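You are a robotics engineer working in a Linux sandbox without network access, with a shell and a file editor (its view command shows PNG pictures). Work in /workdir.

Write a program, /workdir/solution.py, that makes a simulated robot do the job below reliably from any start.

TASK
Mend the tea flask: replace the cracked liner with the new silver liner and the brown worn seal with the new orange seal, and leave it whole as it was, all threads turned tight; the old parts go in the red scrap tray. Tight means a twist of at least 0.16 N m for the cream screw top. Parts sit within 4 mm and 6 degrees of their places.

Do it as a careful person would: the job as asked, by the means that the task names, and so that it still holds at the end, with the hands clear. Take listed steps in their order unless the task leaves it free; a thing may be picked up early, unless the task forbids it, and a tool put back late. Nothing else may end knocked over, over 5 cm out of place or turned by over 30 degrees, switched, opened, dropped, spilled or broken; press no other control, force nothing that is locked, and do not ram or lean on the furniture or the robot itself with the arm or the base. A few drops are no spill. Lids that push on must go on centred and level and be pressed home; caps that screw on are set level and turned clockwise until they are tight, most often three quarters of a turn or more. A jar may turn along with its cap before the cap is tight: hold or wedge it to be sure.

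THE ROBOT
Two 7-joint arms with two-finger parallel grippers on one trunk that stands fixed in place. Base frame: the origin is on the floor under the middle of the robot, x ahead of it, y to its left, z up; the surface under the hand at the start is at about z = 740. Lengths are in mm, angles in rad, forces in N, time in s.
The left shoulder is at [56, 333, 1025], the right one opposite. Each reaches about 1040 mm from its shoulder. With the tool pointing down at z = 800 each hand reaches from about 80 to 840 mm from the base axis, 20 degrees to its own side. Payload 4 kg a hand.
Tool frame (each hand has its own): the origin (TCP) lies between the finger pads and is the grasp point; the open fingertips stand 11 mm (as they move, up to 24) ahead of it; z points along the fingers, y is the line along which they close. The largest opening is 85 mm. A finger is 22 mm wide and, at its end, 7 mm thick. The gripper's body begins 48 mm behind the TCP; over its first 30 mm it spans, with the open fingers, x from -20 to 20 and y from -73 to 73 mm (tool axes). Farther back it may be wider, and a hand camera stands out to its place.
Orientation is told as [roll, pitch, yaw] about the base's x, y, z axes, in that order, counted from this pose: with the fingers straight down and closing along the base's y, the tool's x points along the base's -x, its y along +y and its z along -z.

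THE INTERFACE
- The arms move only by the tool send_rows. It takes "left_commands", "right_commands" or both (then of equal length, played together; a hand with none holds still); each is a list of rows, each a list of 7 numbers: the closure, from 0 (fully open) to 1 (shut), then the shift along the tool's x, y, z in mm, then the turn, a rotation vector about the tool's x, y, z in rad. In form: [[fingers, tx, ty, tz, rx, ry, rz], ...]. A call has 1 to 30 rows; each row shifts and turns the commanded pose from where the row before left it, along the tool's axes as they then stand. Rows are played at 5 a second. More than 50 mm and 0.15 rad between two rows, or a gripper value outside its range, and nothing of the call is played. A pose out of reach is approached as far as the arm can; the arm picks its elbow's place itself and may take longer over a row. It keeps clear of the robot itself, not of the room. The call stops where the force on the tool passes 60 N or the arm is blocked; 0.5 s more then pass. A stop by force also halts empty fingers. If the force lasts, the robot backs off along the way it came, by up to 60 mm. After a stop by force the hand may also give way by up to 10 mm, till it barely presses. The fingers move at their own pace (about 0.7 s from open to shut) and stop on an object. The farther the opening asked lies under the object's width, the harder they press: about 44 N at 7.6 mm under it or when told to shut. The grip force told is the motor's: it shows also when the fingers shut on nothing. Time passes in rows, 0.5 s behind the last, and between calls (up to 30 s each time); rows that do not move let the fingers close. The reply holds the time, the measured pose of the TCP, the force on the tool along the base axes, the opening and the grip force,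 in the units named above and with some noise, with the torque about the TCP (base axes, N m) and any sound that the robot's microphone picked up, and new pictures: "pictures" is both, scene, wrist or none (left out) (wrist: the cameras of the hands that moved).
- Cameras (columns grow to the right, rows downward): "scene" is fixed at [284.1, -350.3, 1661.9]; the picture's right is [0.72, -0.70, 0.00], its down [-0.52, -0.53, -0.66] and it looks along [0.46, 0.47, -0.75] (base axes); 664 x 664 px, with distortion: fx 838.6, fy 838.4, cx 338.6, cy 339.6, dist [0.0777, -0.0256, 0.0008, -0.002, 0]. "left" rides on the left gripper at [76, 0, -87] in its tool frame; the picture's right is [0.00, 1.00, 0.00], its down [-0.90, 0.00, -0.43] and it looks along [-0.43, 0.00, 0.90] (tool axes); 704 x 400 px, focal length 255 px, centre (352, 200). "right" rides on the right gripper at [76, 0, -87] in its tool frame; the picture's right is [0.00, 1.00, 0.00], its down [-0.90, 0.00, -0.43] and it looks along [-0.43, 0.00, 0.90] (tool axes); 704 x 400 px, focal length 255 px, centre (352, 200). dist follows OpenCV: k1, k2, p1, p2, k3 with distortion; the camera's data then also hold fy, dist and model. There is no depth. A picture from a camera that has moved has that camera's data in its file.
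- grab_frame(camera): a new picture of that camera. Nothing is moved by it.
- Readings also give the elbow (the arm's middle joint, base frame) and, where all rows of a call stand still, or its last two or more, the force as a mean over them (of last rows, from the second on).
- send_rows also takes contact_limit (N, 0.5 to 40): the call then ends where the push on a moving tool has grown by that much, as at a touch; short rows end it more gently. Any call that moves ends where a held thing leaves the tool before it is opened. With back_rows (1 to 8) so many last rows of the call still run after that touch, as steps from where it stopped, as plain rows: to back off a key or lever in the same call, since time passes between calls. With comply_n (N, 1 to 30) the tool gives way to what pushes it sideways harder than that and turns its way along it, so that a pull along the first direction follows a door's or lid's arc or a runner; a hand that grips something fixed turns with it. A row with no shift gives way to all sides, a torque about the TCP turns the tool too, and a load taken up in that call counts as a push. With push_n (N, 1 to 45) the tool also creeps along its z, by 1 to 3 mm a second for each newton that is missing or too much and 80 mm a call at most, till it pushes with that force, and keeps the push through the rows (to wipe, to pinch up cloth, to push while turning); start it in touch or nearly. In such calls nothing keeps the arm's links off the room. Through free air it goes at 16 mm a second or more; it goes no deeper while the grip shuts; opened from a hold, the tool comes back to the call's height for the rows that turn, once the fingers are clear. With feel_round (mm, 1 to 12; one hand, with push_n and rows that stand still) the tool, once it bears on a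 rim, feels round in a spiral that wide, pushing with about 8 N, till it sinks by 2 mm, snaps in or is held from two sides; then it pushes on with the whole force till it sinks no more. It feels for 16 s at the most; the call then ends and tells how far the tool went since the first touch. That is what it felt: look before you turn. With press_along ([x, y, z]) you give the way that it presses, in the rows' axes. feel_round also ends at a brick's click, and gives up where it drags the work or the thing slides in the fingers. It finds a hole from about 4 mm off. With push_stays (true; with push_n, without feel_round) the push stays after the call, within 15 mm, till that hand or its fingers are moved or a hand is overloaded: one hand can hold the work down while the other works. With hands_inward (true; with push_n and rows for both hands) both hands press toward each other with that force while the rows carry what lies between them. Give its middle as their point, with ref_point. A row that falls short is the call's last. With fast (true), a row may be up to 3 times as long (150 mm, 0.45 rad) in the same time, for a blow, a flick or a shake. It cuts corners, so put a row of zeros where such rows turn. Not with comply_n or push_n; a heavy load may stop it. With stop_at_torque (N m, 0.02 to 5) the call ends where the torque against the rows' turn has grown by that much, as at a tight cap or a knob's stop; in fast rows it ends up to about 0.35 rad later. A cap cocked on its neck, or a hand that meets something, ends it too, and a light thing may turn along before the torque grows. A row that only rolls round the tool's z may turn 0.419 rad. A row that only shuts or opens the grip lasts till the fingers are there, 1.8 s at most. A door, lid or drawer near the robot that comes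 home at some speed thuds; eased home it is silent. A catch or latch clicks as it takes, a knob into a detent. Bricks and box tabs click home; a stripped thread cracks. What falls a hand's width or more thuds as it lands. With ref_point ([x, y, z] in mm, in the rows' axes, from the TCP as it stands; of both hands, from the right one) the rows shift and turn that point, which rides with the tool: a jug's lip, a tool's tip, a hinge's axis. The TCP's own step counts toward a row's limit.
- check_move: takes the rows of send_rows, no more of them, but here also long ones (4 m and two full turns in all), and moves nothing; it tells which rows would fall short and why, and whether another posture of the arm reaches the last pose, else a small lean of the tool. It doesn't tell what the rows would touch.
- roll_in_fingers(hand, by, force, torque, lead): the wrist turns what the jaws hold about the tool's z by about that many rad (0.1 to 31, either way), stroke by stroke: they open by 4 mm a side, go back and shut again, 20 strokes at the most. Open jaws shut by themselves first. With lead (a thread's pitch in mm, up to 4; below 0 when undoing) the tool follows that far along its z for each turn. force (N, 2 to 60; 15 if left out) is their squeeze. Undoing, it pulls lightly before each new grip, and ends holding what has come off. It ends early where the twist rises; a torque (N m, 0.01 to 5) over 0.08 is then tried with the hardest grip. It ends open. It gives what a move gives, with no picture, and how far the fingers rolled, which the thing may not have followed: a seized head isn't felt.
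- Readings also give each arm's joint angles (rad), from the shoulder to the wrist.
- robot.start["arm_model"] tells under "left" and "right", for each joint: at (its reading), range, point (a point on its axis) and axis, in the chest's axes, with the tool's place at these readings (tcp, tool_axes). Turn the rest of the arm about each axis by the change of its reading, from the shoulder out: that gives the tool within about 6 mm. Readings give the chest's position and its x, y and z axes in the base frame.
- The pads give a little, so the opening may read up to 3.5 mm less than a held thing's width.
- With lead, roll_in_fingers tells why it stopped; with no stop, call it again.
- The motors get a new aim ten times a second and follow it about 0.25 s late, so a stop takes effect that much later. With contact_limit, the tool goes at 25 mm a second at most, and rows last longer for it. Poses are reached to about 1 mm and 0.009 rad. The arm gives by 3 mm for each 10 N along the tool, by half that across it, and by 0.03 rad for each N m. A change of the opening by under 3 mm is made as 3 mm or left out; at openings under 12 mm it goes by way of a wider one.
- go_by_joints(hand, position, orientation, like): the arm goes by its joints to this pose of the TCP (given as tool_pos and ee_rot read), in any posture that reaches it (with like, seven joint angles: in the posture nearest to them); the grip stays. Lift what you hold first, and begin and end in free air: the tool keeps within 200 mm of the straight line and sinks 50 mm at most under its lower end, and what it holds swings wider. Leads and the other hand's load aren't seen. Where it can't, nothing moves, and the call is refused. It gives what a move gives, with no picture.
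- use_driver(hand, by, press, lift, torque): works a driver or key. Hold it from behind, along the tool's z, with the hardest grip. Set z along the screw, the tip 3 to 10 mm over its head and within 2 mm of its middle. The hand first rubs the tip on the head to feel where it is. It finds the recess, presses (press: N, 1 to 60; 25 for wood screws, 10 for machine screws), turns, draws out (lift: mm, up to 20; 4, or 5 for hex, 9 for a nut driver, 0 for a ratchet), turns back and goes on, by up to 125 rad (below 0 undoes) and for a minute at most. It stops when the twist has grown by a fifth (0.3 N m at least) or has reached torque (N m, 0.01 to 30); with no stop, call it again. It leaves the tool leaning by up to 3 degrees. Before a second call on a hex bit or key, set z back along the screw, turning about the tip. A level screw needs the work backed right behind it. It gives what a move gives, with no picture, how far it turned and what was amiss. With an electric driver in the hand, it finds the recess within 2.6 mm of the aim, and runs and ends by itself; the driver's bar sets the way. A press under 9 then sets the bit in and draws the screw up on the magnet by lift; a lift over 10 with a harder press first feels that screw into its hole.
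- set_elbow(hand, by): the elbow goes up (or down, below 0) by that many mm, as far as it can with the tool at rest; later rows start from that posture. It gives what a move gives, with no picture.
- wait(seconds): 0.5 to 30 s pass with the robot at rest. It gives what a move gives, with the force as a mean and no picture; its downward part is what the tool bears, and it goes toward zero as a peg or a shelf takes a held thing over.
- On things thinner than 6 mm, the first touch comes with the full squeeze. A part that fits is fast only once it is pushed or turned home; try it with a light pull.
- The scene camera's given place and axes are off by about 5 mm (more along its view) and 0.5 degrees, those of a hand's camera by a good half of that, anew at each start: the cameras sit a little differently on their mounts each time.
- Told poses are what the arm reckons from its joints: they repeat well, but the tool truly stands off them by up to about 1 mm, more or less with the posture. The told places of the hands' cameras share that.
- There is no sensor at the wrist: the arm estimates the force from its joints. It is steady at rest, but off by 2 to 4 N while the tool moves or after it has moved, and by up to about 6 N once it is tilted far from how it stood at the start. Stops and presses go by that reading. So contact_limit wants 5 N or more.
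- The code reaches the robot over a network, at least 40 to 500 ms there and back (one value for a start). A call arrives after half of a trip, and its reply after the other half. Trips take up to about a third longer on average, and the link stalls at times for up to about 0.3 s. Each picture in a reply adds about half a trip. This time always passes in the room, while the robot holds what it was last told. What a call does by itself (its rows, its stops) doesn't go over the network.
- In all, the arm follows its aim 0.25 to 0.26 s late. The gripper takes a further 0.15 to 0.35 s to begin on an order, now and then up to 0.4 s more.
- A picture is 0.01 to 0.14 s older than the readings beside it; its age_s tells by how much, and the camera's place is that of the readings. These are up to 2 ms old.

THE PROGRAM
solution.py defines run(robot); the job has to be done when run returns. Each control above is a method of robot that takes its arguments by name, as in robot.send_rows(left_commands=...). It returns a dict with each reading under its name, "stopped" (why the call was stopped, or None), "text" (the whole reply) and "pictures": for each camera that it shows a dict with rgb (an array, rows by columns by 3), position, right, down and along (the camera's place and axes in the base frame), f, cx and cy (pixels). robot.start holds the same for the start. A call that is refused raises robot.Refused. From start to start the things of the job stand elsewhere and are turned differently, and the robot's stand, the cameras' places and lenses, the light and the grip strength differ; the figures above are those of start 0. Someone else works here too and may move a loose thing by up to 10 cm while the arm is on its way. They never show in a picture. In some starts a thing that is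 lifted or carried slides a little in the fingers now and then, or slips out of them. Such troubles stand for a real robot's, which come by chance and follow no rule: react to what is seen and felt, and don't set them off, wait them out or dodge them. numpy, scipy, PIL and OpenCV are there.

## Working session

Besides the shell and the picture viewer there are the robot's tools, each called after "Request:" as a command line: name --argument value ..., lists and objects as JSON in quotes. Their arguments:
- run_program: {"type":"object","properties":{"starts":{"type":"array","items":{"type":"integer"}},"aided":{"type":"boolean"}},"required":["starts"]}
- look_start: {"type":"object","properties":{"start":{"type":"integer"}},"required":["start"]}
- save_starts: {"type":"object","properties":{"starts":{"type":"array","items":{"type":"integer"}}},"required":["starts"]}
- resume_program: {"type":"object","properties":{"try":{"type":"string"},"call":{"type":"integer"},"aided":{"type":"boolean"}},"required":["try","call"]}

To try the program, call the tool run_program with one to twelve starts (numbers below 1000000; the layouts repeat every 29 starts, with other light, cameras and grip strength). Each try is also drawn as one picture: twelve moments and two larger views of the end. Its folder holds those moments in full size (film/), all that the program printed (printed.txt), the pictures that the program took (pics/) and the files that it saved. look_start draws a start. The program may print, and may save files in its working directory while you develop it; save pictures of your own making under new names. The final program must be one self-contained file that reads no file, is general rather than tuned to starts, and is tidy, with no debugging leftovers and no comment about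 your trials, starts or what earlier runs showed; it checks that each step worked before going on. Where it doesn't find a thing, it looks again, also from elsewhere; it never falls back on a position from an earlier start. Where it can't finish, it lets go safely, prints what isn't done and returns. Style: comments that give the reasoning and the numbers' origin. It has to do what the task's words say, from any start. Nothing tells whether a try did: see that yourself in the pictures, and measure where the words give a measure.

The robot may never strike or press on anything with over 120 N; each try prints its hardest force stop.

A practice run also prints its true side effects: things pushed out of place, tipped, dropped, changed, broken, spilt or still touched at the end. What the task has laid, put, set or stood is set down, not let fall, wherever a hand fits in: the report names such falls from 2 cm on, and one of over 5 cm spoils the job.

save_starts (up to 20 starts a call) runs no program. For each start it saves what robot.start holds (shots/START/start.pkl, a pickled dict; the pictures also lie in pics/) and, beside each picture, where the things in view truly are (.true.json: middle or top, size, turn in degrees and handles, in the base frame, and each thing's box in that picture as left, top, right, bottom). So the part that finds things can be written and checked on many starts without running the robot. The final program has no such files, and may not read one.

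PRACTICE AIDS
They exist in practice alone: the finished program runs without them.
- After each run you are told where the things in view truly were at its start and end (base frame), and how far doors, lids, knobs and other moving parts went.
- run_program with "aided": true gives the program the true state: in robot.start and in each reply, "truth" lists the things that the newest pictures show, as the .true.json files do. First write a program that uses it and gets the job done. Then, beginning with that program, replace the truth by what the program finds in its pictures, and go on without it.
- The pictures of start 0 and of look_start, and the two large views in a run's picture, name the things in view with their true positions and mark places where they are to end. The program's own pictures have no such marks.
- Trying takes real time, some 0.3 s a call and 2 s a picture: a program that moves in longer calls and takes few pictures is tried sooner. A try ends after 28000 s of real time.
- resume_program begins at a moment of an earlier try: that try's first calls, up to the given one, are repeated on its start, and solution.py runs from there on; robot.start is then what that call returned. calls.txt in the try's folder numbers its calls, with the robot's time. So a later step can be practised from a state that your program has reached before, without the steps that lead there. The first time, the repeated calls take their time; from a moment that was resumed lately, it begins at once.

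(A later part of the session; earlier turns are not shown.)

```bash
cd /workdir; cat src/s3_hand.py src/s4_world.py
```

```text
# ---------------------------------------------------------------- arms

# From robot.start["arm_model"]: the shoulders, the links, and the limits of the wrist's joints.
SHOULDER = {"left": np.array([60.0, 330.0, 1025.0]), "right": np.array([60.0, -330.0, 1025.0])}
UPPER_ARM, FOREARM, WRIST_TO_TCP = 421.0, 314.0, 309.5
FOLDED, STRETCHED = 260.0, 722.0     # shoulder to wrist, some 15 mm inside the elbow's range
WRIST_BEND, WRIST_ROLL = 2.04, 3.05
REST = [0.0] * 6                     # a row that doesn't move


def posture(side, pose):
    """The elbow-up joint angles for a pose, and their strain: 0 where the arm takes the pose with
    ease, 1 at the border of what it can do."""
    axes = pose.axes
    wrist = pose.p - WRIST_TO_TCP * axes[..., 2] - SHOULDER[side]
    span = np.linalg.norm(wrist, axis=-1)
    d = np.clip(span, FOLDED, STRETCHED)
    swing = bearing(wrist)
    elbow = np.arccos((d * d - UPPER_ARM ** 2 - FOREARM ** 2) / (2 * UPPER_ARM * FOREARM))
    lift = np.arccos(wrist[..., 2] / span) - np.arcsin(FOREARM * np.sin(elbow) / d)
    forearm = tool_axes(swing, math.pi - lift - elbow) * (-1, -1, 1)
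    m = np.swapaxes(forearm, -1, -2) @ (axes * (-1, -1, 1))
    first, last = np.arctan2(m[..., 1, 2], m[..., 0, 2]), np.arctan2(m[..., 2, 1], -m[..., 2, 0])
    bend = np.arccos(np.clip(m[..., 2, 2], -1, 1))
    if side == "left":
        angles = [-swing, lift, 0 * swing, elbow, first, bend, last]
    else:
        # The right hand points across the table, which it does best with its wrist bent backward.
        angles = [swing, lift, 0 * swing, elbow, wrap(math.pi - first), -bend, wrap(math.pi - last)]
    # The rolls strain less than their limit says: the arm eases them by swinging its elbow.
    roll = np.maximum(np.abs(angles[4]), np.abs(angles[6]))
    strain = np.max([(span - STRETCHED) / 60 + 1, (FOLDED - span) / 60 + 1, (bend - WRIST_BEND) / 0.4 + 1.1,
                     (roll - WRIST_ROLL) / 1.2 + 0.8, 0 * span], axis=0)
    return np.stack(angles, axis=-1), strain


def gripper_balls(opening):
    """The hand, its camera and the wrist as balls: x, y, z in the tool frame, and radius."""
    half, tip = opening / 2, finger_length(opening)
    finger = np.array([(0, half + 3, tip - 11, 11), (0, half + 8, tip - 28, 13),
                       (0, half + 14, tip - 48, 20), (0, half / 2 + 31, -62, 21)])
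    body = [(0, 0, -70, 22), (0, 0, -105, 44), (0, 0, -155, 46), (0, 0, -210, 50), (0, 0, -265, 52),
            (0, 0, -320, 55), (80, 0, -98, 34), (58, 0, -180, 42)]
    return np.vstack([finger, finger * (1, -1, 1, 1), body])


class Hand:
    """One arm with its gripper and camera."""

    def __init__(self, robot, side):
        self.robot, self.side = robot, side
        self.reading = robot.start
        self.closure = 1 - min(self.opening / 85, 1)
        self.face = bearing(self.axes[:, 0])
        self.mount = np.zeros(6)

    @property
    def p(self):
        return np.array(self.reading[self.side + "_tool_pos"], float)

    @property
    def axes(self):
        return Rotation.from_euler("xyz", self.reading[self.side + "_ee_rot"]).as_matrix() @ DOWN

    @property
    def opening(self):
        return self.reading[self.side + "_gripper_width"]

    @property
    def pose(self):
        """The measured pose, its face counted on from the last one asked for."""
        axes = self.axes
        face = self.face + wrap(bearing(axes[:, 1]) + math.pi / 2 - self.face)
        return Pose(self.p, face, math.atan2(axes[2, 0], -axes[2, 2]))

    @property
    def balls(self):
        balls = gripper_balls(self.opening)
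        return np.c_[self.p + balls[:, :3] @ self.axes.T, balls[:, 3]]

    def outward(self, points):
        """The face that twists the wrist least at these points."""
        return bearing(points - SHOULDER[self.side])

    def strain(self, pose):
        return posture(self.side, pose)[1]

    def call(self, control, **arguments):
        """Use one of the robot's controls. Returns why it stopped early, if it did."""
        self.reading = getattr(self.robot, control)(**arguments)
        stopped = self.reading["stopped"]
        if stopped and "left the tool" in stopped:
            raise Slipped(stopped)
        return stopped

    def send(self, rows, **options):
        for i in range(0, len(rows), 30):
            batch = [[self.closure, *map(float, row)] for row in rows[i:i + 30]]
            stopped = self.call("send_rows", **{self.side + "_commands": batch}, **options)
            if stopped:
                return stopped
        return None

    def rows(self, path, step):
        """Rows from the measured pose through the poses of path, and one at rest to settle."""
        p, axes, rows = self.p, self.axes, []
        for pose in path:
            turn = Rotation.from_matrix(axes.T @ pose.axes).as_rotvec()
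            count = max(1, math.ceil(norm(pose.p - p) / step), math.ceil(norm(turn) / 0.14))
            for _ in range(count):
                rows.append([*(axes.T @ (pose.p - p) / count), *(turn / count)])
                axes = axes @ Rotation.from_rotvec(turn / count).as_matrix()
            p = pose.p
        self.face = path[-1].face
        return rows + [REST]

    def go(self, *path, step=38.0):
        stopped = self.send(self.rows(path, step))
        if stopped:
            raise Trouble(f"the {self.side} hand was stopped: {stopped}")
        if norm(self.p - path[-1].p) > 10:
            raise Trouble(f"the {self.side} hand fell short of its aim")

    def rise(self, by, step=20.0):
        self.go(self.pose.moved(by * UP), step=step)

    def feel(self, pose, limit=6.0):
        """Move toward pose till something is touched; True if so. The force reading wanders by
        up to 4 N, so a touch counts only when a second push gets no farther."""
        while self.send(self.rows([pose], 5.0), contact_limit=limit):
            touch = self.p
            if not self.send(self.rows([pose], 2.5), contact_limit=6.0):
                break
            if norm(self.p - touch) < 1.5:
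                return True
        return False

    def jaws(self, opening):
        closure = 1 - min(opening / 85, 1)
        if closure != self.closure or abs(opening - self.opening) > 3:
            self.closure = closure
            self.send([REST])

    def roll(self, by, **options):
        stopped = self.call("roll_in_fingers", hand=self.side, by=by, **options)
        # The last joint tells which way round the wrist is wound now.
        self.face = self.outward(self.p) - self.reading[self.side + "_joint angles"][6]
        return stopped

    def lift_elbow(self):
        """Turning the tool swings the elbow aside, till the wrist runs out of range."""
        if abs(self.reading[self.side + "_joint angles"][2]) > 0.6:
            self.call("set_elbow", hand=self.side, by=300)

    def unwind(self, pose, ready_for=None):
        """Go to pose by the joints, into the posture that suits it or the pose ready_for. Both
        ends must be in free air."""
        orientation = Rotation.from_matrix(pose.axes @ DOWN).as_euler("xyz")
        self.call("go_by_joints", hand=self.side, position=pose.p.tolist(), orientation=orientation.tolist(),
                  like=posture(self.side, ready_for or pose)[0].tolist())
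        self.face = pose.face

    def shoot(self):
        """A picture, with the pose and the opening that it was taken at."""
        return self.robot.grab_frame(camera=self.side)["pictures"][self.side], self.p, self.axes, self.opening

    def view(self, picture, p, axes, opening):
        return View(picture, self.mount).without(p + gripper_blocks(opening) @ axes.T)


# ---------------------------------------------------------------- ways over the table

CLEARANCE = 14.0                     # the arm cuts corners by up to 10 mm


def headroom(probes, discs, poses, margin):
    """For each pose, the least TCP height at which the probes (balls in the tool frame) stay
    margin clear of the discs (upright cylinders: x, y, radius, top)."""
    heights = []
    r = probes[:, 3:]
    for p, axes in zip(poses.p, poses.axes):
        q = probes[:, :3] @ axes.T
        near = discs[apart(discs, p) - discs[:, 2] < (np.hypot(q[:, 0], q[:, 1]) + r[:, 0]).max() + margin]
        gap = np.maximum(apart((p + q)[:, None], near) - near[:, 2] - margin, 0)
        need = near[:, 3] + margin + np.sqrt(np.maximum(r * r - gap * gap, 0)) - q[:, 2:]
        heights.append(need[gap <= r].max(initial=0.0))
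    return np.array(heights)


def effort(hand, poses, rise):
    """How awkward the poses are, and the way in to them from rise above with less tilt. Over 20
    they can't be taken."""
    way_in = replace(poses.moved(rise * UP), tilt=np.minimum(poses.tilt, 0.9))
    strain = np.maximum(hand.strain(poses), hand.strain(way_in))
    twist = np.abs(poses.face - hand.outward(poses.p))
    return 20 * (strain > 0.92) + 4 * np.maximum(strain - 0.4, 0) + (0.3 + poses.tilt ** 2) * twist + np.abs(poses.tilt)


def easiest(hand, poses, costs, probes, discs, rise=75.0):
    """The index of the pose that is easiest to take and leaves room around the hand."""
    costs = costs + effort(hand, poses, rise)
    shortlist = np.argsort(costs)[:300]
    short = poses[shortlist]
    tight, snug = (headroom(probes, discs, short, margin) - short.p[:, 2] for margin in (3, 22))
    costs = costs[shortlist] + np.clip(2 * tight, 0, 20) + 0.7 * (snug > 0)
    if costs.min() >= 20:
        raise NoWay(f"the {hand.side} hand has no way to get there")
    return shortlist[costs.argmin()]


def route(hand, goal, probes, discs, inland, cruise):
    """Poses that lead over and around the discs to goal, or to as low above it as is clear.

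    A load stays low and inland, so that it comes to no harm if it slips. An empty hand rises
    toward the height cruise, clear of whatever may have been moved."""
    start = hand.pose
    turn = max(abs(goal.face - start.face), abs(goal.tilt - start.tilt))

    def by_way_of(via):
        corners = np.array([start.p, via, goal.p])
        marks = np.r_[0, np.cumsum(apart(corners[1:], corners[:-1]) + 1e-3)]
        t = np.linspace(0, 1, 3 * math.ceil(max(marks[2] / 34, turn / 0.12)) + 1)
        done, to_go = t * marks[2], (1 - t) * marks[2]
        path = Pose(np.array([np.interp(done, marks, c) for c in corners.T]).T,
                    start.face + t * (goal.face - start.face), start.tilt + t * (goal.tilt - start.tilt))
        need = headroom(probes, discs, path, CLEARANCE)
        z = np.max([maximum_filter1d(need, 7, mode="nearest"), start.p[2] - 2.5 * done, goal.p[2] - 2.5 * to_go,
                    np.minimum(cruise, np.minimum(start.p[2] + 1.5 * done, goal.p[2] + 1.5 * to_go))], axis=0)
        path = path.at_height(z[:, None])[::3]
        cost = marks[2] + 1e4 * max(hand.strain(path).max() - 0.92, 0)
        if not cruise:
            cost += marks[2] * np.mean((z - TABLE)[::3] / 40 + np.maximum(130 - inland(path.p), 0) / 30)
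        return cost, [path[i] for i in range(len(path.p))] + [goal.at_height(max(goal.p[2], need[-1]))]

    middle = (start.p + goal.p) / 2
    vias = grid(middle, 240, 80).reshape(-1, 3) if apart(start.p, goal.p) > 40 else [middle]
    return min(map(by_way_of, vias), key=lambda way: way[0])[1]


# ---------------------------------------------------------------- the things on the table

# The limits lie about halfway between each colour's hue and its nearest neighbour's.
def is_orange(hue):
    return (hue[..., 0] > 0.3) & (hue[..., 1] > 0.25)


def is_red(hue):
    return (hue[..., 0] > 0.33) & (hue[..., 1] < 0.25)


def is_teal(hue):
    return hue[..., 0] < -0.2


def is_black(hue):
    return hue[..., 2] < -0.35


def is_brown(hue):
    return (hue[..., 0] > 0.09) & ~is_orange(hue) & (hue[..., 1] > 0.03)


@dataclass(frozen=True)
class Grip:
    """A way to hold a part."""
    height: float                    # of the fingertips over its foot; lying, of the TCP along it
    width: float                     # what the jaws read when they hold it
    opening: float                   # of the jaws before and after
    aside: float = 0.0               # of the TCP from the part's axis, along the jaws
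    squashes: bool = False           # the part loses its shape in this grip
    tilts: tuple = (0.0, 0.1, 0.2, 0.3, 0.4, 0.5, 0.6, 0.7, 0.8, 0.9)

    def poses(self, part, faces, tilts):
        if not part.upright:
            # The camera faces the part's upper end, so that pitching the hand up stands it up.
            faces = faces + wrap(bearing(part.axis) - faces)
            return Pose(np.tile(part.foot + self.height * part.axis, (len(faces), 1)), faces, tilts)
        # A tilted finger, 22 mm wide, reaches lowest with its corner.
        height = self.height + finger_length(self.width) * np.cos(tilts) + 11 * np.sin(tilts)
        return Pose(part.foot + np.outer(height, part.axis) + self.aside * heading(faces - math.pi / 2), faces, tilts)


@dataclass(eq=False)
class Part:
    name: str
    shape: Shape
    grip: Grip
    lying_grip: Grip = None
    flask_grip: Grip = None          # needed instead to take it off the flask or to put it on
    seat: float = 0.0                # height of its foot in the whole flask
    proud: float = 0.0               # how far over that seat it stands till it is pressed or screwed
    press: float = 6.0               # the push that puts it in its seat
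    sure: float = 0.4                # the score from which a match is this part
    colour: object = None            # a test that the hue of its upper end passes
    handle: float = None             # the bearing of its handle, if it has one
    foot: np.ndarray = None          # None while it is in the hand or its place isn't known
    axis: np.ndarray = None

    @property
    def middle(self):
        return self.foot + self.axis * self.shape.height / 2

    @property
    def upright(self):
        # Standing half on the board's edge leans a part by 0.2 rad at the most.
        return self.axis[2] > math.cos(0.45)

    def stands_at(self, place, within=6.0):
        return self.foot is not None and apart(place, self.foot) < within

    @property
    def solids(self):
        """The shapes that fill its room, each with its foot and axis."""
        solids = [(self.shape, self.foot, self.axis)]
        if self.handle is not None:
            solids.append((HANDLE_ROOM, self.foot + 71 * heading(self.handle), self.axis))
        return solids

    @property
    def discs(self):
        slices = [shape.slices(foot, axis) for shape, foot, axis in self.solids]
        return np.vstack([np.c_[c[:, :2], r, c[:, 2] + r * norm(self.axis[:2])] for c, r in slices])

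    @property
    def blocks(self):
        """Convex blocks that hold it, to mask it out of a picture."""
        rings = [shape.rings(foot, axis, grow=4.0) for shape, foot, axis in self.solids]
        return [block for r in rings for block in np.concatenate([r[:-1], r[1:]], axis=1)]


@dataclass(frozen=True)
class Rectangle:
    centre: np.ndarray
    yaw: float                       # of its first side
    size: tuple

    def at(self, u, v):
        return self.centre + u * heading(self.yaw) + v * heading(self.yaw + math.pi / 2)

    def sides(self):
        u, v = np.array(self.size) / 2
        corners = [self.at(-u, -v), self.at(u, -v), self.at(u, v), self.at(-u, v)]
        return list(zip(corners, corners[1:] + corners[:1]))

    def inset(self, points):
        """How far inside it the points lie; below 0 outside."""
        u, v = ((points - self.centre) @ heading(self.yaw + turn) for turn in (0, math.pi / 2))
        return np.minimum(self.size[0] / 2 - np.abs(u), self.size[1] / 2 - np.abs(v))


MAP_STEP = 5.0
MAP = grid(np.array([600.0, 150.0, 0.0]), 800, MAP_STEP)[60:-60]     # all that the arms can reach


def best_rectangle(evidence, size, yaws, rim=0.0):
    """Where on the map a rectangle holds the most evidence, less that in a rim around it."""
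    cells = grid(np.zeros(3), math.hypot(*size) / 2 + 1.5 * rim + MAP_STEP, MAP_STEP)
    found = []
    for yaw in yaws:
        inset = Rectangle(np.zeros(3), yaw, size).inset(cells)
        inside = np.clip(inset / MAP_STEP + 0.5, 0, 1)
        kernel = inside / inside.sum()
        if rim:
            around = (inset > -rim) - inside
            kernel -= around / around.sum()
        response = cv2.filter2D(evidence.astype(np.float32), -1, kernel, borderType=cv2.BORDER_CONSTANT)
        found.append((response.max(), Rectangle(MAP.reshape(-1, 3)[response.argmax()], yaw, size)))
    return max(found, key=lambda item: item[0])


def find_board(views):
    """The board is bluer than the table around it. Its first side points away from the robot."""
    hues, seen = zip(*(view.hue_at(MAP + BOARD * UP) for view in views))
    blue = -np.array(hues)[..., :2].sum(-1)
    seen = np.array(seen) & (np.abs(blue) < 0.25)        # strong colours are things on top
    contrast, board = best_rectangle((blue * seen).sum(0) / np.maximum(seen.sum(0), 1), (280, 800),
                                     np.radians(np.arange(-30, 30.1, 0.5)), rim=30)
    return board if contrast > 0.04 else None


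def find_tray(views, known=None):
    """The tray stands where both its floor and its rim are seen red, whatever the viewpoint."""
    red, seen = np.zeros((2, *MAP.shape[:2]), bool)
    for view in views:
        (low, low_seen), (high, high_seen) = (view.hue_at(MAP + z * UP) for z in (BOARD, BOARD + TRAY_RIM))
        red |= is_red(low) & is_red(high) & low_seen & high_seen
        seen |= low_seen & high_seen
    evidence = 2.0 * red - seen
    share, tray = best_rectangle(evidence, (210, 140), np.radians(np.arange(0, 180, 2)))
    if share < 0.3 or known and share < evidence[known.inset(MAP) > 0].mean() + 0.1:
        return known
    return tray


def table_edge(views, start, way):
    """How far from start the table reaches along way: up to the first long straight edge."""
    steps = np.arange(30.0, 500.0, 2.0)
    line = segment(*(start + side * 140 * np.cross(UP, way) for side in (-1, 1)), 4.0)
    scores = score(*np.sum([view.agreement(*line, np.outer(steps, way)) for view in views], axis=0))
    return steps[np.argmax(scores > max(0.3, 0.6 * scores.max()))] if scores.max() > 0.3 else steps[-1]


class Bench:
    """What is known of the table and of the things on it."""

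    def __init__(self, views, board, tray):
        self.board, self.tray = board, tray
        front = board.at(-140, 0) + TABLE * UP
        self.near = front[0] - table_edge(views, front, heading(math.pi))
        corner = np.array([self.near + 150, board.at(0, 400)[1], TABLE])
        self.left = corner[1] + table_edge(views, corner, heading(math.pi / 2))
        self.things = []             # the flask and the parts that are loose on the table

    def on_ground(self, points):
        """The points, brought to the height of the table, the board or the tray's floor."""
        z = np.where(self.board.inset(points) > 0, BOARD, TABLE)
        under_tray = BOARD if self.board.inset(self.tray.centre) > 0 else TABLE
        z = np.where(self.tray.inset(points) > 0, under_tray + TRAY_FLOOR, z)
        return points * (1, 1, 0) + z[..., None] * UP

    def inland(self, points):
        """Distance from the table's edges and from the leaflet behind the board."""
        behind = (points - self.board.at(140, 0)) @ heading(self.board.yaw)
        return np.minimum(np.minimum(points[..., 0] - self.near, self.left - points[..., 1]), -behind)

    def flat(self, points):
        """The radius of the level ground around each point."""
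        return np.min([self.inland(points), np.abs(self.board.inset(points)), np.abs(self.tray.inset(points))], axis=0)

    def others(self, part):
        return [thing for thing in self.things if thing is not part and thing.foot is not None]

    def discs(self, without=None):
        """The obstacles as upright cylinders: x, y, radius and the height of the top."""
        discs = [thing.discs for thing in self.others(without)]
        for a, b in self.tray.sides():
            discs.append([(*p[:2], 4, BOARD + TRAY_RIM) for p in np.linspace(a, b, 11)[1:]])
        # The leaflet, 265 mm high, leans back from the left part of the board's far edge and rises
        # 2 mm for each one. Very wide cylinders make the steps of that slope.
        discs.append([(*self.board.at(140 + depth + 4000, 280)[:2], 4000, TABLE + 2 * depth + 25)
                      for depth in range(0, 121, 12)])
        return np.vstack(discs)

    def unexplained(self, view, part):
        """The view with all the known things masked out but the part."""
        blocks = [block for thing in self.others(part) for block in thing.blocks]
        for rectangle, top in ((self.board, BOARD), (self.tray, BOARD + TRAY_RIM)):
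            for a, b in rectangle.sides():
                posts = np.linspace(a, b, 9)[:, None] + np.outer((TABLE, top), UP)
                blocks += list(np.concatenate([posts[:-1], posts[1:]], axis=1))
        return view.without(blocks)

    def lacks(self, part, view):
        """Whether the view shows the part's place without the part, give or take 6 mm."""
        shifts = grid(np.zeros(3), 6, 2).reshape(-1, 3)
        match, seen = self.unexplained(view, part).agreement(*part.shape.edges(part.foot, part.axis, view.eye), shifts)
        return seen.min() > 0.2 and (match / seen).max() < 0.5 * part.sure

    def places(self, part, centre, reach, step):
        """Points of the ground around centre that the part's middle could be over."""
        points = grid(centre, reach, step).reshape(-1, 3)
        free = (self.inland(points) > 0) & (apart(points, SHOULDER["left"]) < 950)
        for thing in self.others(part):
            free &= apart(points, thing.middle) > 0.7 * (thing.shape.radius + part.shape.radius)
        return self.on_ground(points[free])

    def sight(self, part, views, centre, reach, axes, ruled_out=()):
        """The best match for the part on the ground around centre, with about one of the axes:
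        its score, foot and axis."""
        shape = part.shape
        views = [self.unexplained(view, part) for view in views]
        distance = min(view.eye[2] for view in views) - TABLE - shape.height / 2
        guesses = []
        for axis in axes:
            step = distance / (90 if abs(axis[2]) > 0.9 else 50)         # 3 and 5 pixels
            places = self.places(part, centre, reach, step)
            for place in ruled_out:
                places = places[apart(places, place) > 25]
            if len(places):
                feet = places + shape.rest(axis) * UP - axis * shape.height / 2
                wide = [view.blurred(0.3 * step * view.f / distance) for view in views]
                scores = scan(wide, shape, feet, axis) * painted(part, views, feet, axis)
                guesses.append((scores.max(), feet[scores.argmax()], axis))
        found = [(0.0, None, None)]
        for _, foot, axis in sorted(guesses, key=lambda guess: -guess[0])[:4]:
            level = self.flat(foot) > shape.radius and abs(axis[2]) > 0.9
            foot, axis = settle(views, shape, foot, axis, (4, 4, 0.3 if level else 3), 0.003 if level else 0.08)
            found.append((rate(views, shape, foot, axis) * painted(part, views, foot[None], axis)[0], foot, axis))
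        return max(found, key=lambda item: item[0])


def painted(part, views, feet, axis):
    """1 for the feet at which the part's upper end shows its colour, less where it doesn't."""
    if part.colour is None:
        return np.ones(len(feet))
    rings = part.shape.rings(np.zeros(3), axis, grow=-5.0)
    ring = rings[-1] if axis[2] > -0.5 else rings[0]
    right, seen = np.zeros((2, len(feet)))
    for view in views:
        hue, shown = view.hue_at(feet[:, None] + ring)
        right += (part.colour(hue) & shown).sum(1)
        seen += shown.sum(1)
    return np.clip(0.3 + 1.4 * right / np.maximum(seen, 1), 0, 1)
```

```bash
cd /workdir; cat src/s5_skills.py
```

```text
# ---------------------------------------------------------------- taking and putting

FACES = np.linspace(-1.8, 1.8, 13)   # tried to either side of the outward one
CRUISE = 990.0                       # the fingertips then pass over the whole flask
LYING = list(heading(np.radians(np.arange(0.0, 360, 12))))
# With this tilt the camera looks straight down; three such pictures show the whole table.
SURVEY = [Pose(np.array([x, y, 1110.0]), 0.0, 0.45) for x, y in ((540, 560), (560, 280), (520, -20))]
SECOND_SURVEY = [Pose(np.array([x, y, 1060.0]), face, 0.3)
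                 for x, y, face in ((470, -20, -1.4), (560, 200, 0.6), (520, 420, -0.9), (430, 600, 1.2))]


@dataclass(frozen=True)
class Goal:
    """Places for a part's foot, what speaks against each, and where its handle is to point."""
    places: np.ndarray
    costs: np.ndarray = 0.0
    handle: float = None
    on_flask: bool = False


@dataclass(frozen=True)
class Hold:
    """A part in the hand: its foot, axis and outline in the tool frame."""
    part: Part
    grip: Grip
    foot: np.ndarray
    axis: np.ndarray
    outline: np.ndarray
    handle: float                    # the handle's bearing less the hand's face

    @classmethod
    def of(cls, part, grip, p, axes):
        rings = np.vstack([np.vstack([*shape.rings(foot, axis)[::2], foot]) for shape, foot, axis in part.solids])
        handle = None if part.handle is None else part.handle - bearing(axes[:, 1]) - math.pi / 2
        return cls(part, grip, (part.foot - p) @ axes, part.axis @ axes, (rings - p) @ axes, handle)

    def slid(self, by):
        """This hold after a shift along the tool's x, y and z and a swing about its x and y."""
        turn = Rotation.from_rotvec([*by[3:], 0]).as_matrix()
        return replace(self, foot=by[:3] + turn @ self.foot, axis=turn @ self.axis, outline=by[:3] + self.outline @ turn.T)

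    def standing(self, places, faces):
        """The poses that stand the part upright on the places."""
        tilts = np.full_like(faces, math.atan2(self.axis[0], -self.axis[2]))
        return Pose(places - tool_axes(faces, tilts) @ self.foot, faces, tilts)

    def options(self, hand, goal):
        """All the poses that stand the part on one of the goal's places, with those places and
        their costs."""
        index, offsets = every(np.arange(len(goal.places)), FACES if goal.handle is None else [0.0])
        places = goal.places[index]
        faces = hand.outward(places) + offsets
        if goal.handle is not None:
            faces += wrap(goal.handle - self.handle - faces)
        return self.standing(places, faces), places, np.resize(goal.costs, len(goal.places))[index]


class Handling:
    """The left hand's ways to find, take and put the parts."""

    def __init__(self, robot, flask, stack):
        self.hand, self.helper = Hand(robot, "left"), Hand(robot, "right")
        self.bench = None
        self.flask, self.stack = flask, stack
        self.held = self.as_taken = None
        self.ruled_out = []          # places where a match from afar proved false
        self.restack()

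    def restack(self, *loose):
        """Give the flask the shape of all that is on it."""
        self.flask.shape = BODY
        for part in self.stack:
            self.flask.shape = self.flask.shape.plus(part.shape, part.seat)
        for part in loose:
            self.flask.shape = self.flask.shape.plus(part.shape, part.foot[2] - self.flask.foot[2])

    # -- getting about

    def obstacles(self, without=None):
        balls = self.helper.balls
        return np.vstack([self.bench.discs(without), np.c_[balls[:, :2], balls[:, 3], balls[:, 2] + balls[:, 3]]])

    def probes(self, opening=None):
        balls = gripper_balls(opening or self.hand.opening)
        return np.vstack([balls, np.pad(self.held.outline, ((0, 0), (0, 1)))]) if self.held else balls

    def travel(self, goal, hand=None):
        """Bring a hand to goal, or as low above it as is clear."""
        if hand is self.helper:
            probes, discs = gripper_balls(hand.opening), self.bench.discs()
        else:
            hand, probes, discs = self.hand, self.probes(), self.obstacles()
        if self.held:
            discs = discs + (0, 0, 0, 12)        # a load may slide down on the way
        # The ground counts as high enough that a seal is cleared wherever it has been moved to.
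        discs = np.vstack([discs, (0, 0, 1e4, BOARD + 6)])
        hand.lift_elbow()
        hand.go(*route(hand, goal, probes, discs, self.bench.inland, 0.0 if self.held else CRUISE))
        if self.held and self.hand.opening < self.held.grip.width / 2:
            raise Slipped("the jaws have shut")

    # -- seeing

    def look(self):
        """Take a picture. It first tells how a load sits in the fingers; the view that is returned
        has the load and both hands masked out."""
        cube = np.array(every(*[(-0.8, 0.8)] * 3)).T
        view = self.hand.view(*self.hand.shoot()).without([ball[:3] + ball[3] * cube for ball in self.helper.balls])
        if not self.held:
            return view
        if not self.held.grip.squashes:
            self.measure_hold(view)
        return view.without([self.hand.p + self.held.outline @ self.hand.axes.T])

    def measure_hold(self, view):
        """The load may have slid along the fingers, or swung between them."""
        held, p, axes = self.as_taken, self.hand.p, self.hand.axes
        shape = held.part.shape

        def pose_of(by):
            slid = held.slid(by)
            return p + axes @ slid.foot, axes @ slid.axis

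        dx, dz = every(np.arange(-21.0, 22, 1.5), np.arange(-6.0, 31, 1.5))
        shifts, guesses = np.c_[dx, 0 * dx, dz], []
        for swing in np.arange(-0.36, 0.37, 0.03):
            edges = shape.edges(*pose_of(np.array([0, 0, 0, 0, swing])), view.eye, 6.0)
            # Among equal matches, the one nearest to the way that it was taken counts.
            scores = score(*view.agreement(*edges, shifts @ axes.T)) - 0.003 * np.hypot(dx, dz) - 0.15 * abs(swing)
            guesses.append((scores.max(), [*shifts[scores.argmax()], 0, swing]))
        # Only a part that is held by its wall can also droop to the side.
        by = fit([view], shape.edges, pose_of, max(guesses)[1], (2, 0.5, 2, 0.02 if held.grip.aside else 0.003, 0.03))
        note(f"   in hand {rate([view], shape, *pose_of(by)):.2f} {by[:3]} {np.degrees(by[3:][::-1])}")
        if rate([view], shape, *pose_of(by)) > 0.7 * held.part.sure:
            self.held = held.slid(by)

    def sight_on_flask(self, part, view):
        """The best match for the part in or over its seat: its score, foot and axis."""
        # The body hides a liner up to its shoulder, and keeps it upright.
        shape = replace(part.shape, above=112.0) if part.shape.mirror else part.shape
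        feet = self.flask.foot + part.seat * UP + np.array(every(*[np.arange(-8, 9, 2)] * 2, np.arange(0, 43, 2))).T
        scores = scan([view.blurred(0.8)], shape, feet, UP) * painted(part, [view], feet, UP)
        foot, axis = settle([view], shape, feet[scores.argmax()], UP, (2, 2, 2), 0.003 if shape.mirror else 0.05)
        return rate([view], shape, foot, axis) * painted(part, [view], foot[None], axis)[0], foot, axis

    def accept(self, part, sighting, views, share=1.0):
        """Note the part's pose if the sighting is good enough. Less will do where it is expected."""
        quality, foot, axis = sighting
        note(f"   {part.name} {quality:.2f} at {foot} {axis}")
        if foot is None:
            return False
        gripped = part is self.flask and self.flask_held
        if quality < (0.65 if gripped or part in self.stack or part.stands_at(foot) else share) * part.sure:
            return False
        if gripped:
            part.handle = bearing(self.helper.p - foot)
        elif part is self.flask:
            part.handle = find_handle(views, part.shape, foot, part.handle if part.stands_at(foot) else None)
        part.foot, part.axis = foot, axis
        return True

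    @property
    def flask_held(self):
        return self.helper.opening < 30

    def on_flask(self, part):
        return part in self.stack or part is not self.flask and self.flask.stands_at(part.middle, 25)

    def confirm(self, part, view):
        """Measure the part from close by. Someone may have moved it by up to 100 mm."""
        if not self.on_flask(part):
            axes = [UP] if part.upright else [heading(bearing(part.axis) + a) for a in (-0.2, 0, 0.2)]
            reach = 15 if part is self.flask and self.flask_held else 130
            return self.accept(part, self.bench.sight(part, [view], part.middle, reach, axes), [view])
        loose = [] if part in self.stack else [part]
        self.bench.things = [thing for thing in self.bench.things if thing not in loose]
        self.restack(*loose)
        found = self.confirm(self.flask, view) or self.flask_held
        self.restack()
        self.bench.things += loose
        return found and self.accept(part, self.sight_on_flask(part, view), [view])

    def notice(self, view):
        """Catch up with what someone else has moved. True if the view shows any such thing."""
        tray, things = self.bench.tray, self.bench.others(None)
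        self.bench.tray = find_tray([view.without([block for thing in things for block in thing.blocks])], tray)
        moved = self.bench.tray is not tray
        if moved: note(f"   TRAY MOVED {tray} {self.bench.tray}")
        for thing in things:
            fast = self.flask_held if thing is self.flask else self.on_flask(thing)
            if not fast and self.bench.lacks(thing, view):
                sighting = self.bench.sight(thing, [view], thing.middle, 130, [thing.axis])
                note(f"   LACKED {thing.name} {thing.foot} {sighting}")
                if sighting[0] > thing.sure and not thing.stands_at(sighting[1], 10):
                    moved |= self.accept(thing, sighting, [view])
        return moved

    def pick_out(self, part, views, centre, reach):
        """Find the part in pictures from afar, whichever way it lies."""
        best = self.bench.sight(part, views, centre, reach, [UP], self.ruled_out)
        if best[0] < part.sure and part.lying_grip:
            lying = self.bench.sight(part, views, centre, reach, LYING, self.ruled_out)
            best = max(best, lying, key=lambda sighting: sighting[0])
        return self.accept(part, best, views, share=0.9)

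    def search(self, part, near):
        """Find a part that is not where it was: first near there, then all over the table."""
        part.foot = None
        self.hand.jaws(85)
        face = self.hand.outward(near)
        over = SHOULDER["left"] + np.clip(apart(near, SHOULDER["left"]), 350, 620) * heading(face)
        self.travel(Pose(over, face, 0.2).at_height(CRUISE + 20))
        view = self.look()
        if part is not self.flask and self.flask.stands_at(near, 70):
            if self.accept(part, self.sight_on_flask(part, view), [view]):
                return
        if self.pick_out(part, [view], near, 220):
            return
        for survey in (SURVEY, SECOND_SURVEY):
            views = []
            for pose in survey:
                self.travel(pose)
                views.append(self.look())
            if self.pick_out(part, views, self.bench.board.centre, 650):
                return
        raise Lost(f"the {part.name} is nowhere to be seen")

    # -- taking

    def best_grasp(self, part, grip, goal):
        """The grasp that is easiest to take and that lets the part be stood at the goal."""
        offsets, tilts = every(FACES if part.upright else [0.0], grip.tilts)
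        grasps = grip.poses(part, self.hand.outward(part.middle) + offsets, tilts)
        costs = np.zeros(len(tilts))
        if goal:
            for i in range(len(tilts)):
                poses, _, against = Hold.of(part, grip, grasps.p[i], grasps[i].axes).options(self.hand, goal)
                costs[i] = (effort(self.hand, poses, 60) + against).min()
        below = self.flask if self.on_flask(part) else part
        self.bench.things.remove(below)
        discs = self.obstacles(part)
        self.bench.things.append(below)
        return grasps[easiest(self.hand, grasps, costs, self.probes(grip.opening), discs)]

    def plan(self, part, goal):
        """The grip, the grasp and the goal of the part's next trip. If it lies on its side, or no
        one grasp serves both ends, it is first stood on a free spot."""
        if part.upright:
            wanted = goal()
            grip = (wanted.on_flask or self.on_flask(part)) and part.flask_grip or part.grip
            with suppress(NoWay):
                return grip, self.best_grasp(part, grip, wanted), goal
        grip = (self.on_flask(part) and part.flask_grip or part.grip) if part.upright else part.lying_grip
        goal = self.parking(part)
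        return grip, self.best_grasp(part, grip, goal()), goal

    def reach(self, part, plan):
        """Bring the open jaws around the part as plan() says. Returns its grip and its goal."""
        for _ in range(6):
            if part in self.stack:
                part.foot, part.axis = self.flask.foot + part.seat * UP, UP
            grip, grasp, goal = plan()
            self.hand.jaws(grip.opening)
            # From 35 mm over the part the camera sees all of it between the fingers.
            hover = part.discs[:, 3].max() + 35 + finger_length(grip.opening)
            self.travel(grasp.at_height(hover))
            expected, view = part.middle, self.look()
            if not self.confirm(part, view):
                self.ruled_out.append(expected)
                self.search(self.flask if part in self.stack else part, expected)
            elif not self.notice(view) and norm(part.middle - expected) < 15:
                grasp = grip.poses(part, np.array([grasp.face]), np.array([grasp.tilt]))[0]
                self.hand.go(grasp.at_height(hover - 20))
                if not self.hand.feel(grasp) or self.hand.p[2] < grasp.p[2] + 3:
                    self.ruled_out.clear()
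                    return grip, goal
                self.hand.go(grasp.at_height(hover))
        raise Trouble(f"the hand can't get around the {part.name}")

    def grasp(self, part, grip):
        """Shut the jaws, and count the part as held if they read its width."""
        self.hand.jaws(0)
        note(f"   width {self.hand.opening}")
        if abs(self.hand.opening - grip.width) > 5:
            self.hand.jaws(grip.opening)
            return False
        # The jaws have pushed the part to their middle and set it square to them.
        sideways = self.hand.axes[:, 1]
        part.axis = part.axis - (part.axis @ sideways) * sideways
        part.axis = part.axis / norm(part.axis)
        part.foot = part.foot - ((part.foot - self.hand.p) @ sideways + grip.aside) * sideways
        self.held = self.as_taken = Hold.of(part, grip, self.hand.p, self.hand.axes)
        part.foot = None
        if part in self.stack:
            self.stack.remove(part)
            self.restack()
            self.bench.things.append(part)
        return True

    def take(self, part, goal):
        """Get the part into the hand. Returns the goal that this grasp is good for."""
        for _ in range(3):
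            grip, next_goal = self.reach(part, lambda: self.plan(part, goal))
            if self.grasp(part, grip):
                return next_goal
        raise Trouble(f"the jaws don't close on the {part.name}")

    # -- putting

    def carry(self, goal):
        """Bring the held part over the best of the goal's places. Returns that place."""
        poses, places, costs = self.held.options(self.hand, goal)
        best = easiest(self.hand, poses, costs, self.probes(self.held.grip.opening),
                       self.obstacles(self.flask if goal.on_flask else None))
        self.travel(poses[best])
        return places[best]

    def release(self):
        """Open the jaws and lift them clear of the part."""
        part, grip = self.held.part, self.held.grip
        part.foot, part.axis = self.hand.p + self.hand.axes @ self.held.foot, UP
        if part.handle is not None:
            part.handle = wrap(self.hand.pose.face + self.held.handle)
        if grip.aside:
            # The inner finger is wedged in the ring. Pressed on the ground, the ring stays behind.
            self.hand.rise(-2.5)
        self.held = None
        self.hand.jaws(grip.opening)
        above = self.hand.pose.at_height(part.foot[2] + part.shape.height + 35 + finger_length(grip.opening))
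        self.hand.go(above, replace(above, tilt=min(above.tilt, 0.7)), step=20)

    def put(self, goal):
        """Set the held part down till the hand feels it land."""
        part = self.held.part
        # If it catches on a rim, it is lifted and aimed anew, and then tried 2 mm to each side.
        for aside in [0, 0, *(2 * heading(np.arange(4) * math.pi / 2))]:
            try:
                place = self.carry(wanted := goal())
            except NoWay:
                place = self.carry(wanted := self.parking(part)())
            if self.notice(self.look()):
                continue
            pose = self.held.standing(place + aside, np.array([self.hand.face]))[0]
            above = pose.at_height(max(self.hand.p[2], pose.p[2] + 10))
            self.hand.go(above, step=10)
            landed = self.hand.feel(pose.moved(-16 * UP), part.press if wanted.on_flask else 6.0)
            note(f"   landed {landed} {self.hand.p - pose.p}")
            if landed and self.hand.p[2] - pose.p[2] < (part.proud + 3.5 if wanted.on_flask else 12):
                return self.release()
            self.hand.go(above, step=10)
        raise Trouble(f"the {part.name} doesn't come to rest")

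    def move(self, part, goal):
        """Take the part, put it down at the goal or on the way there, and see where it stands."""
        if not self.held:
            goal = self.take(part, goal)
        self.hand.rise(20, step=7)
        self.notice(self.look())
        held = self.held
        self.put(goal)
        if self.confirm(part, self.look()):
            return
        # It may have stuck to a finger and come along.
        self.hand.jaws(0)
        if abs(self.hand.opening - held.grip.width) < 5:
            note("   CLINGS")
            self.held, part.foot = held, None
        else:
            self.search(part, part.middle)

    def let_go(self):
        """Set the load down, on a free spot or else where it is, and lift the hand clear."""
        if self.held:
            with suppress(Trouble):
                self.put(self.parking(self.held.part))
        if self.held:
            with suppress(Slipped):
                self.hand.feel(self.hand.pose.at_height(TABLE))
            self.release()
        self.hand.jaws(self.hand.opening + 10)
        with suppress(Trouble):
            self.hand.go(self.hand.pose.at_height(CRUISE + 70), step=20)

    def attempt(self, step):
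        """Do a step. After trouble, get clear, see how things stand now and begin it again."""
        for _ in range(5):
            try:
                return step()
            except Trouble as trouble:
                print(f"Trying again: {trouble}")
                if isinstance(trouble, Slipped) and self.held:
                    part, self.held = self.held.part, None
                    self.search(part, self.hand.p)
                else:
                    self.let_go()
                    if self.bench and self.flask.foot is not None and not self.flask_held:
                        self.search(self.flask, self.flask.foot)
        return step()
```

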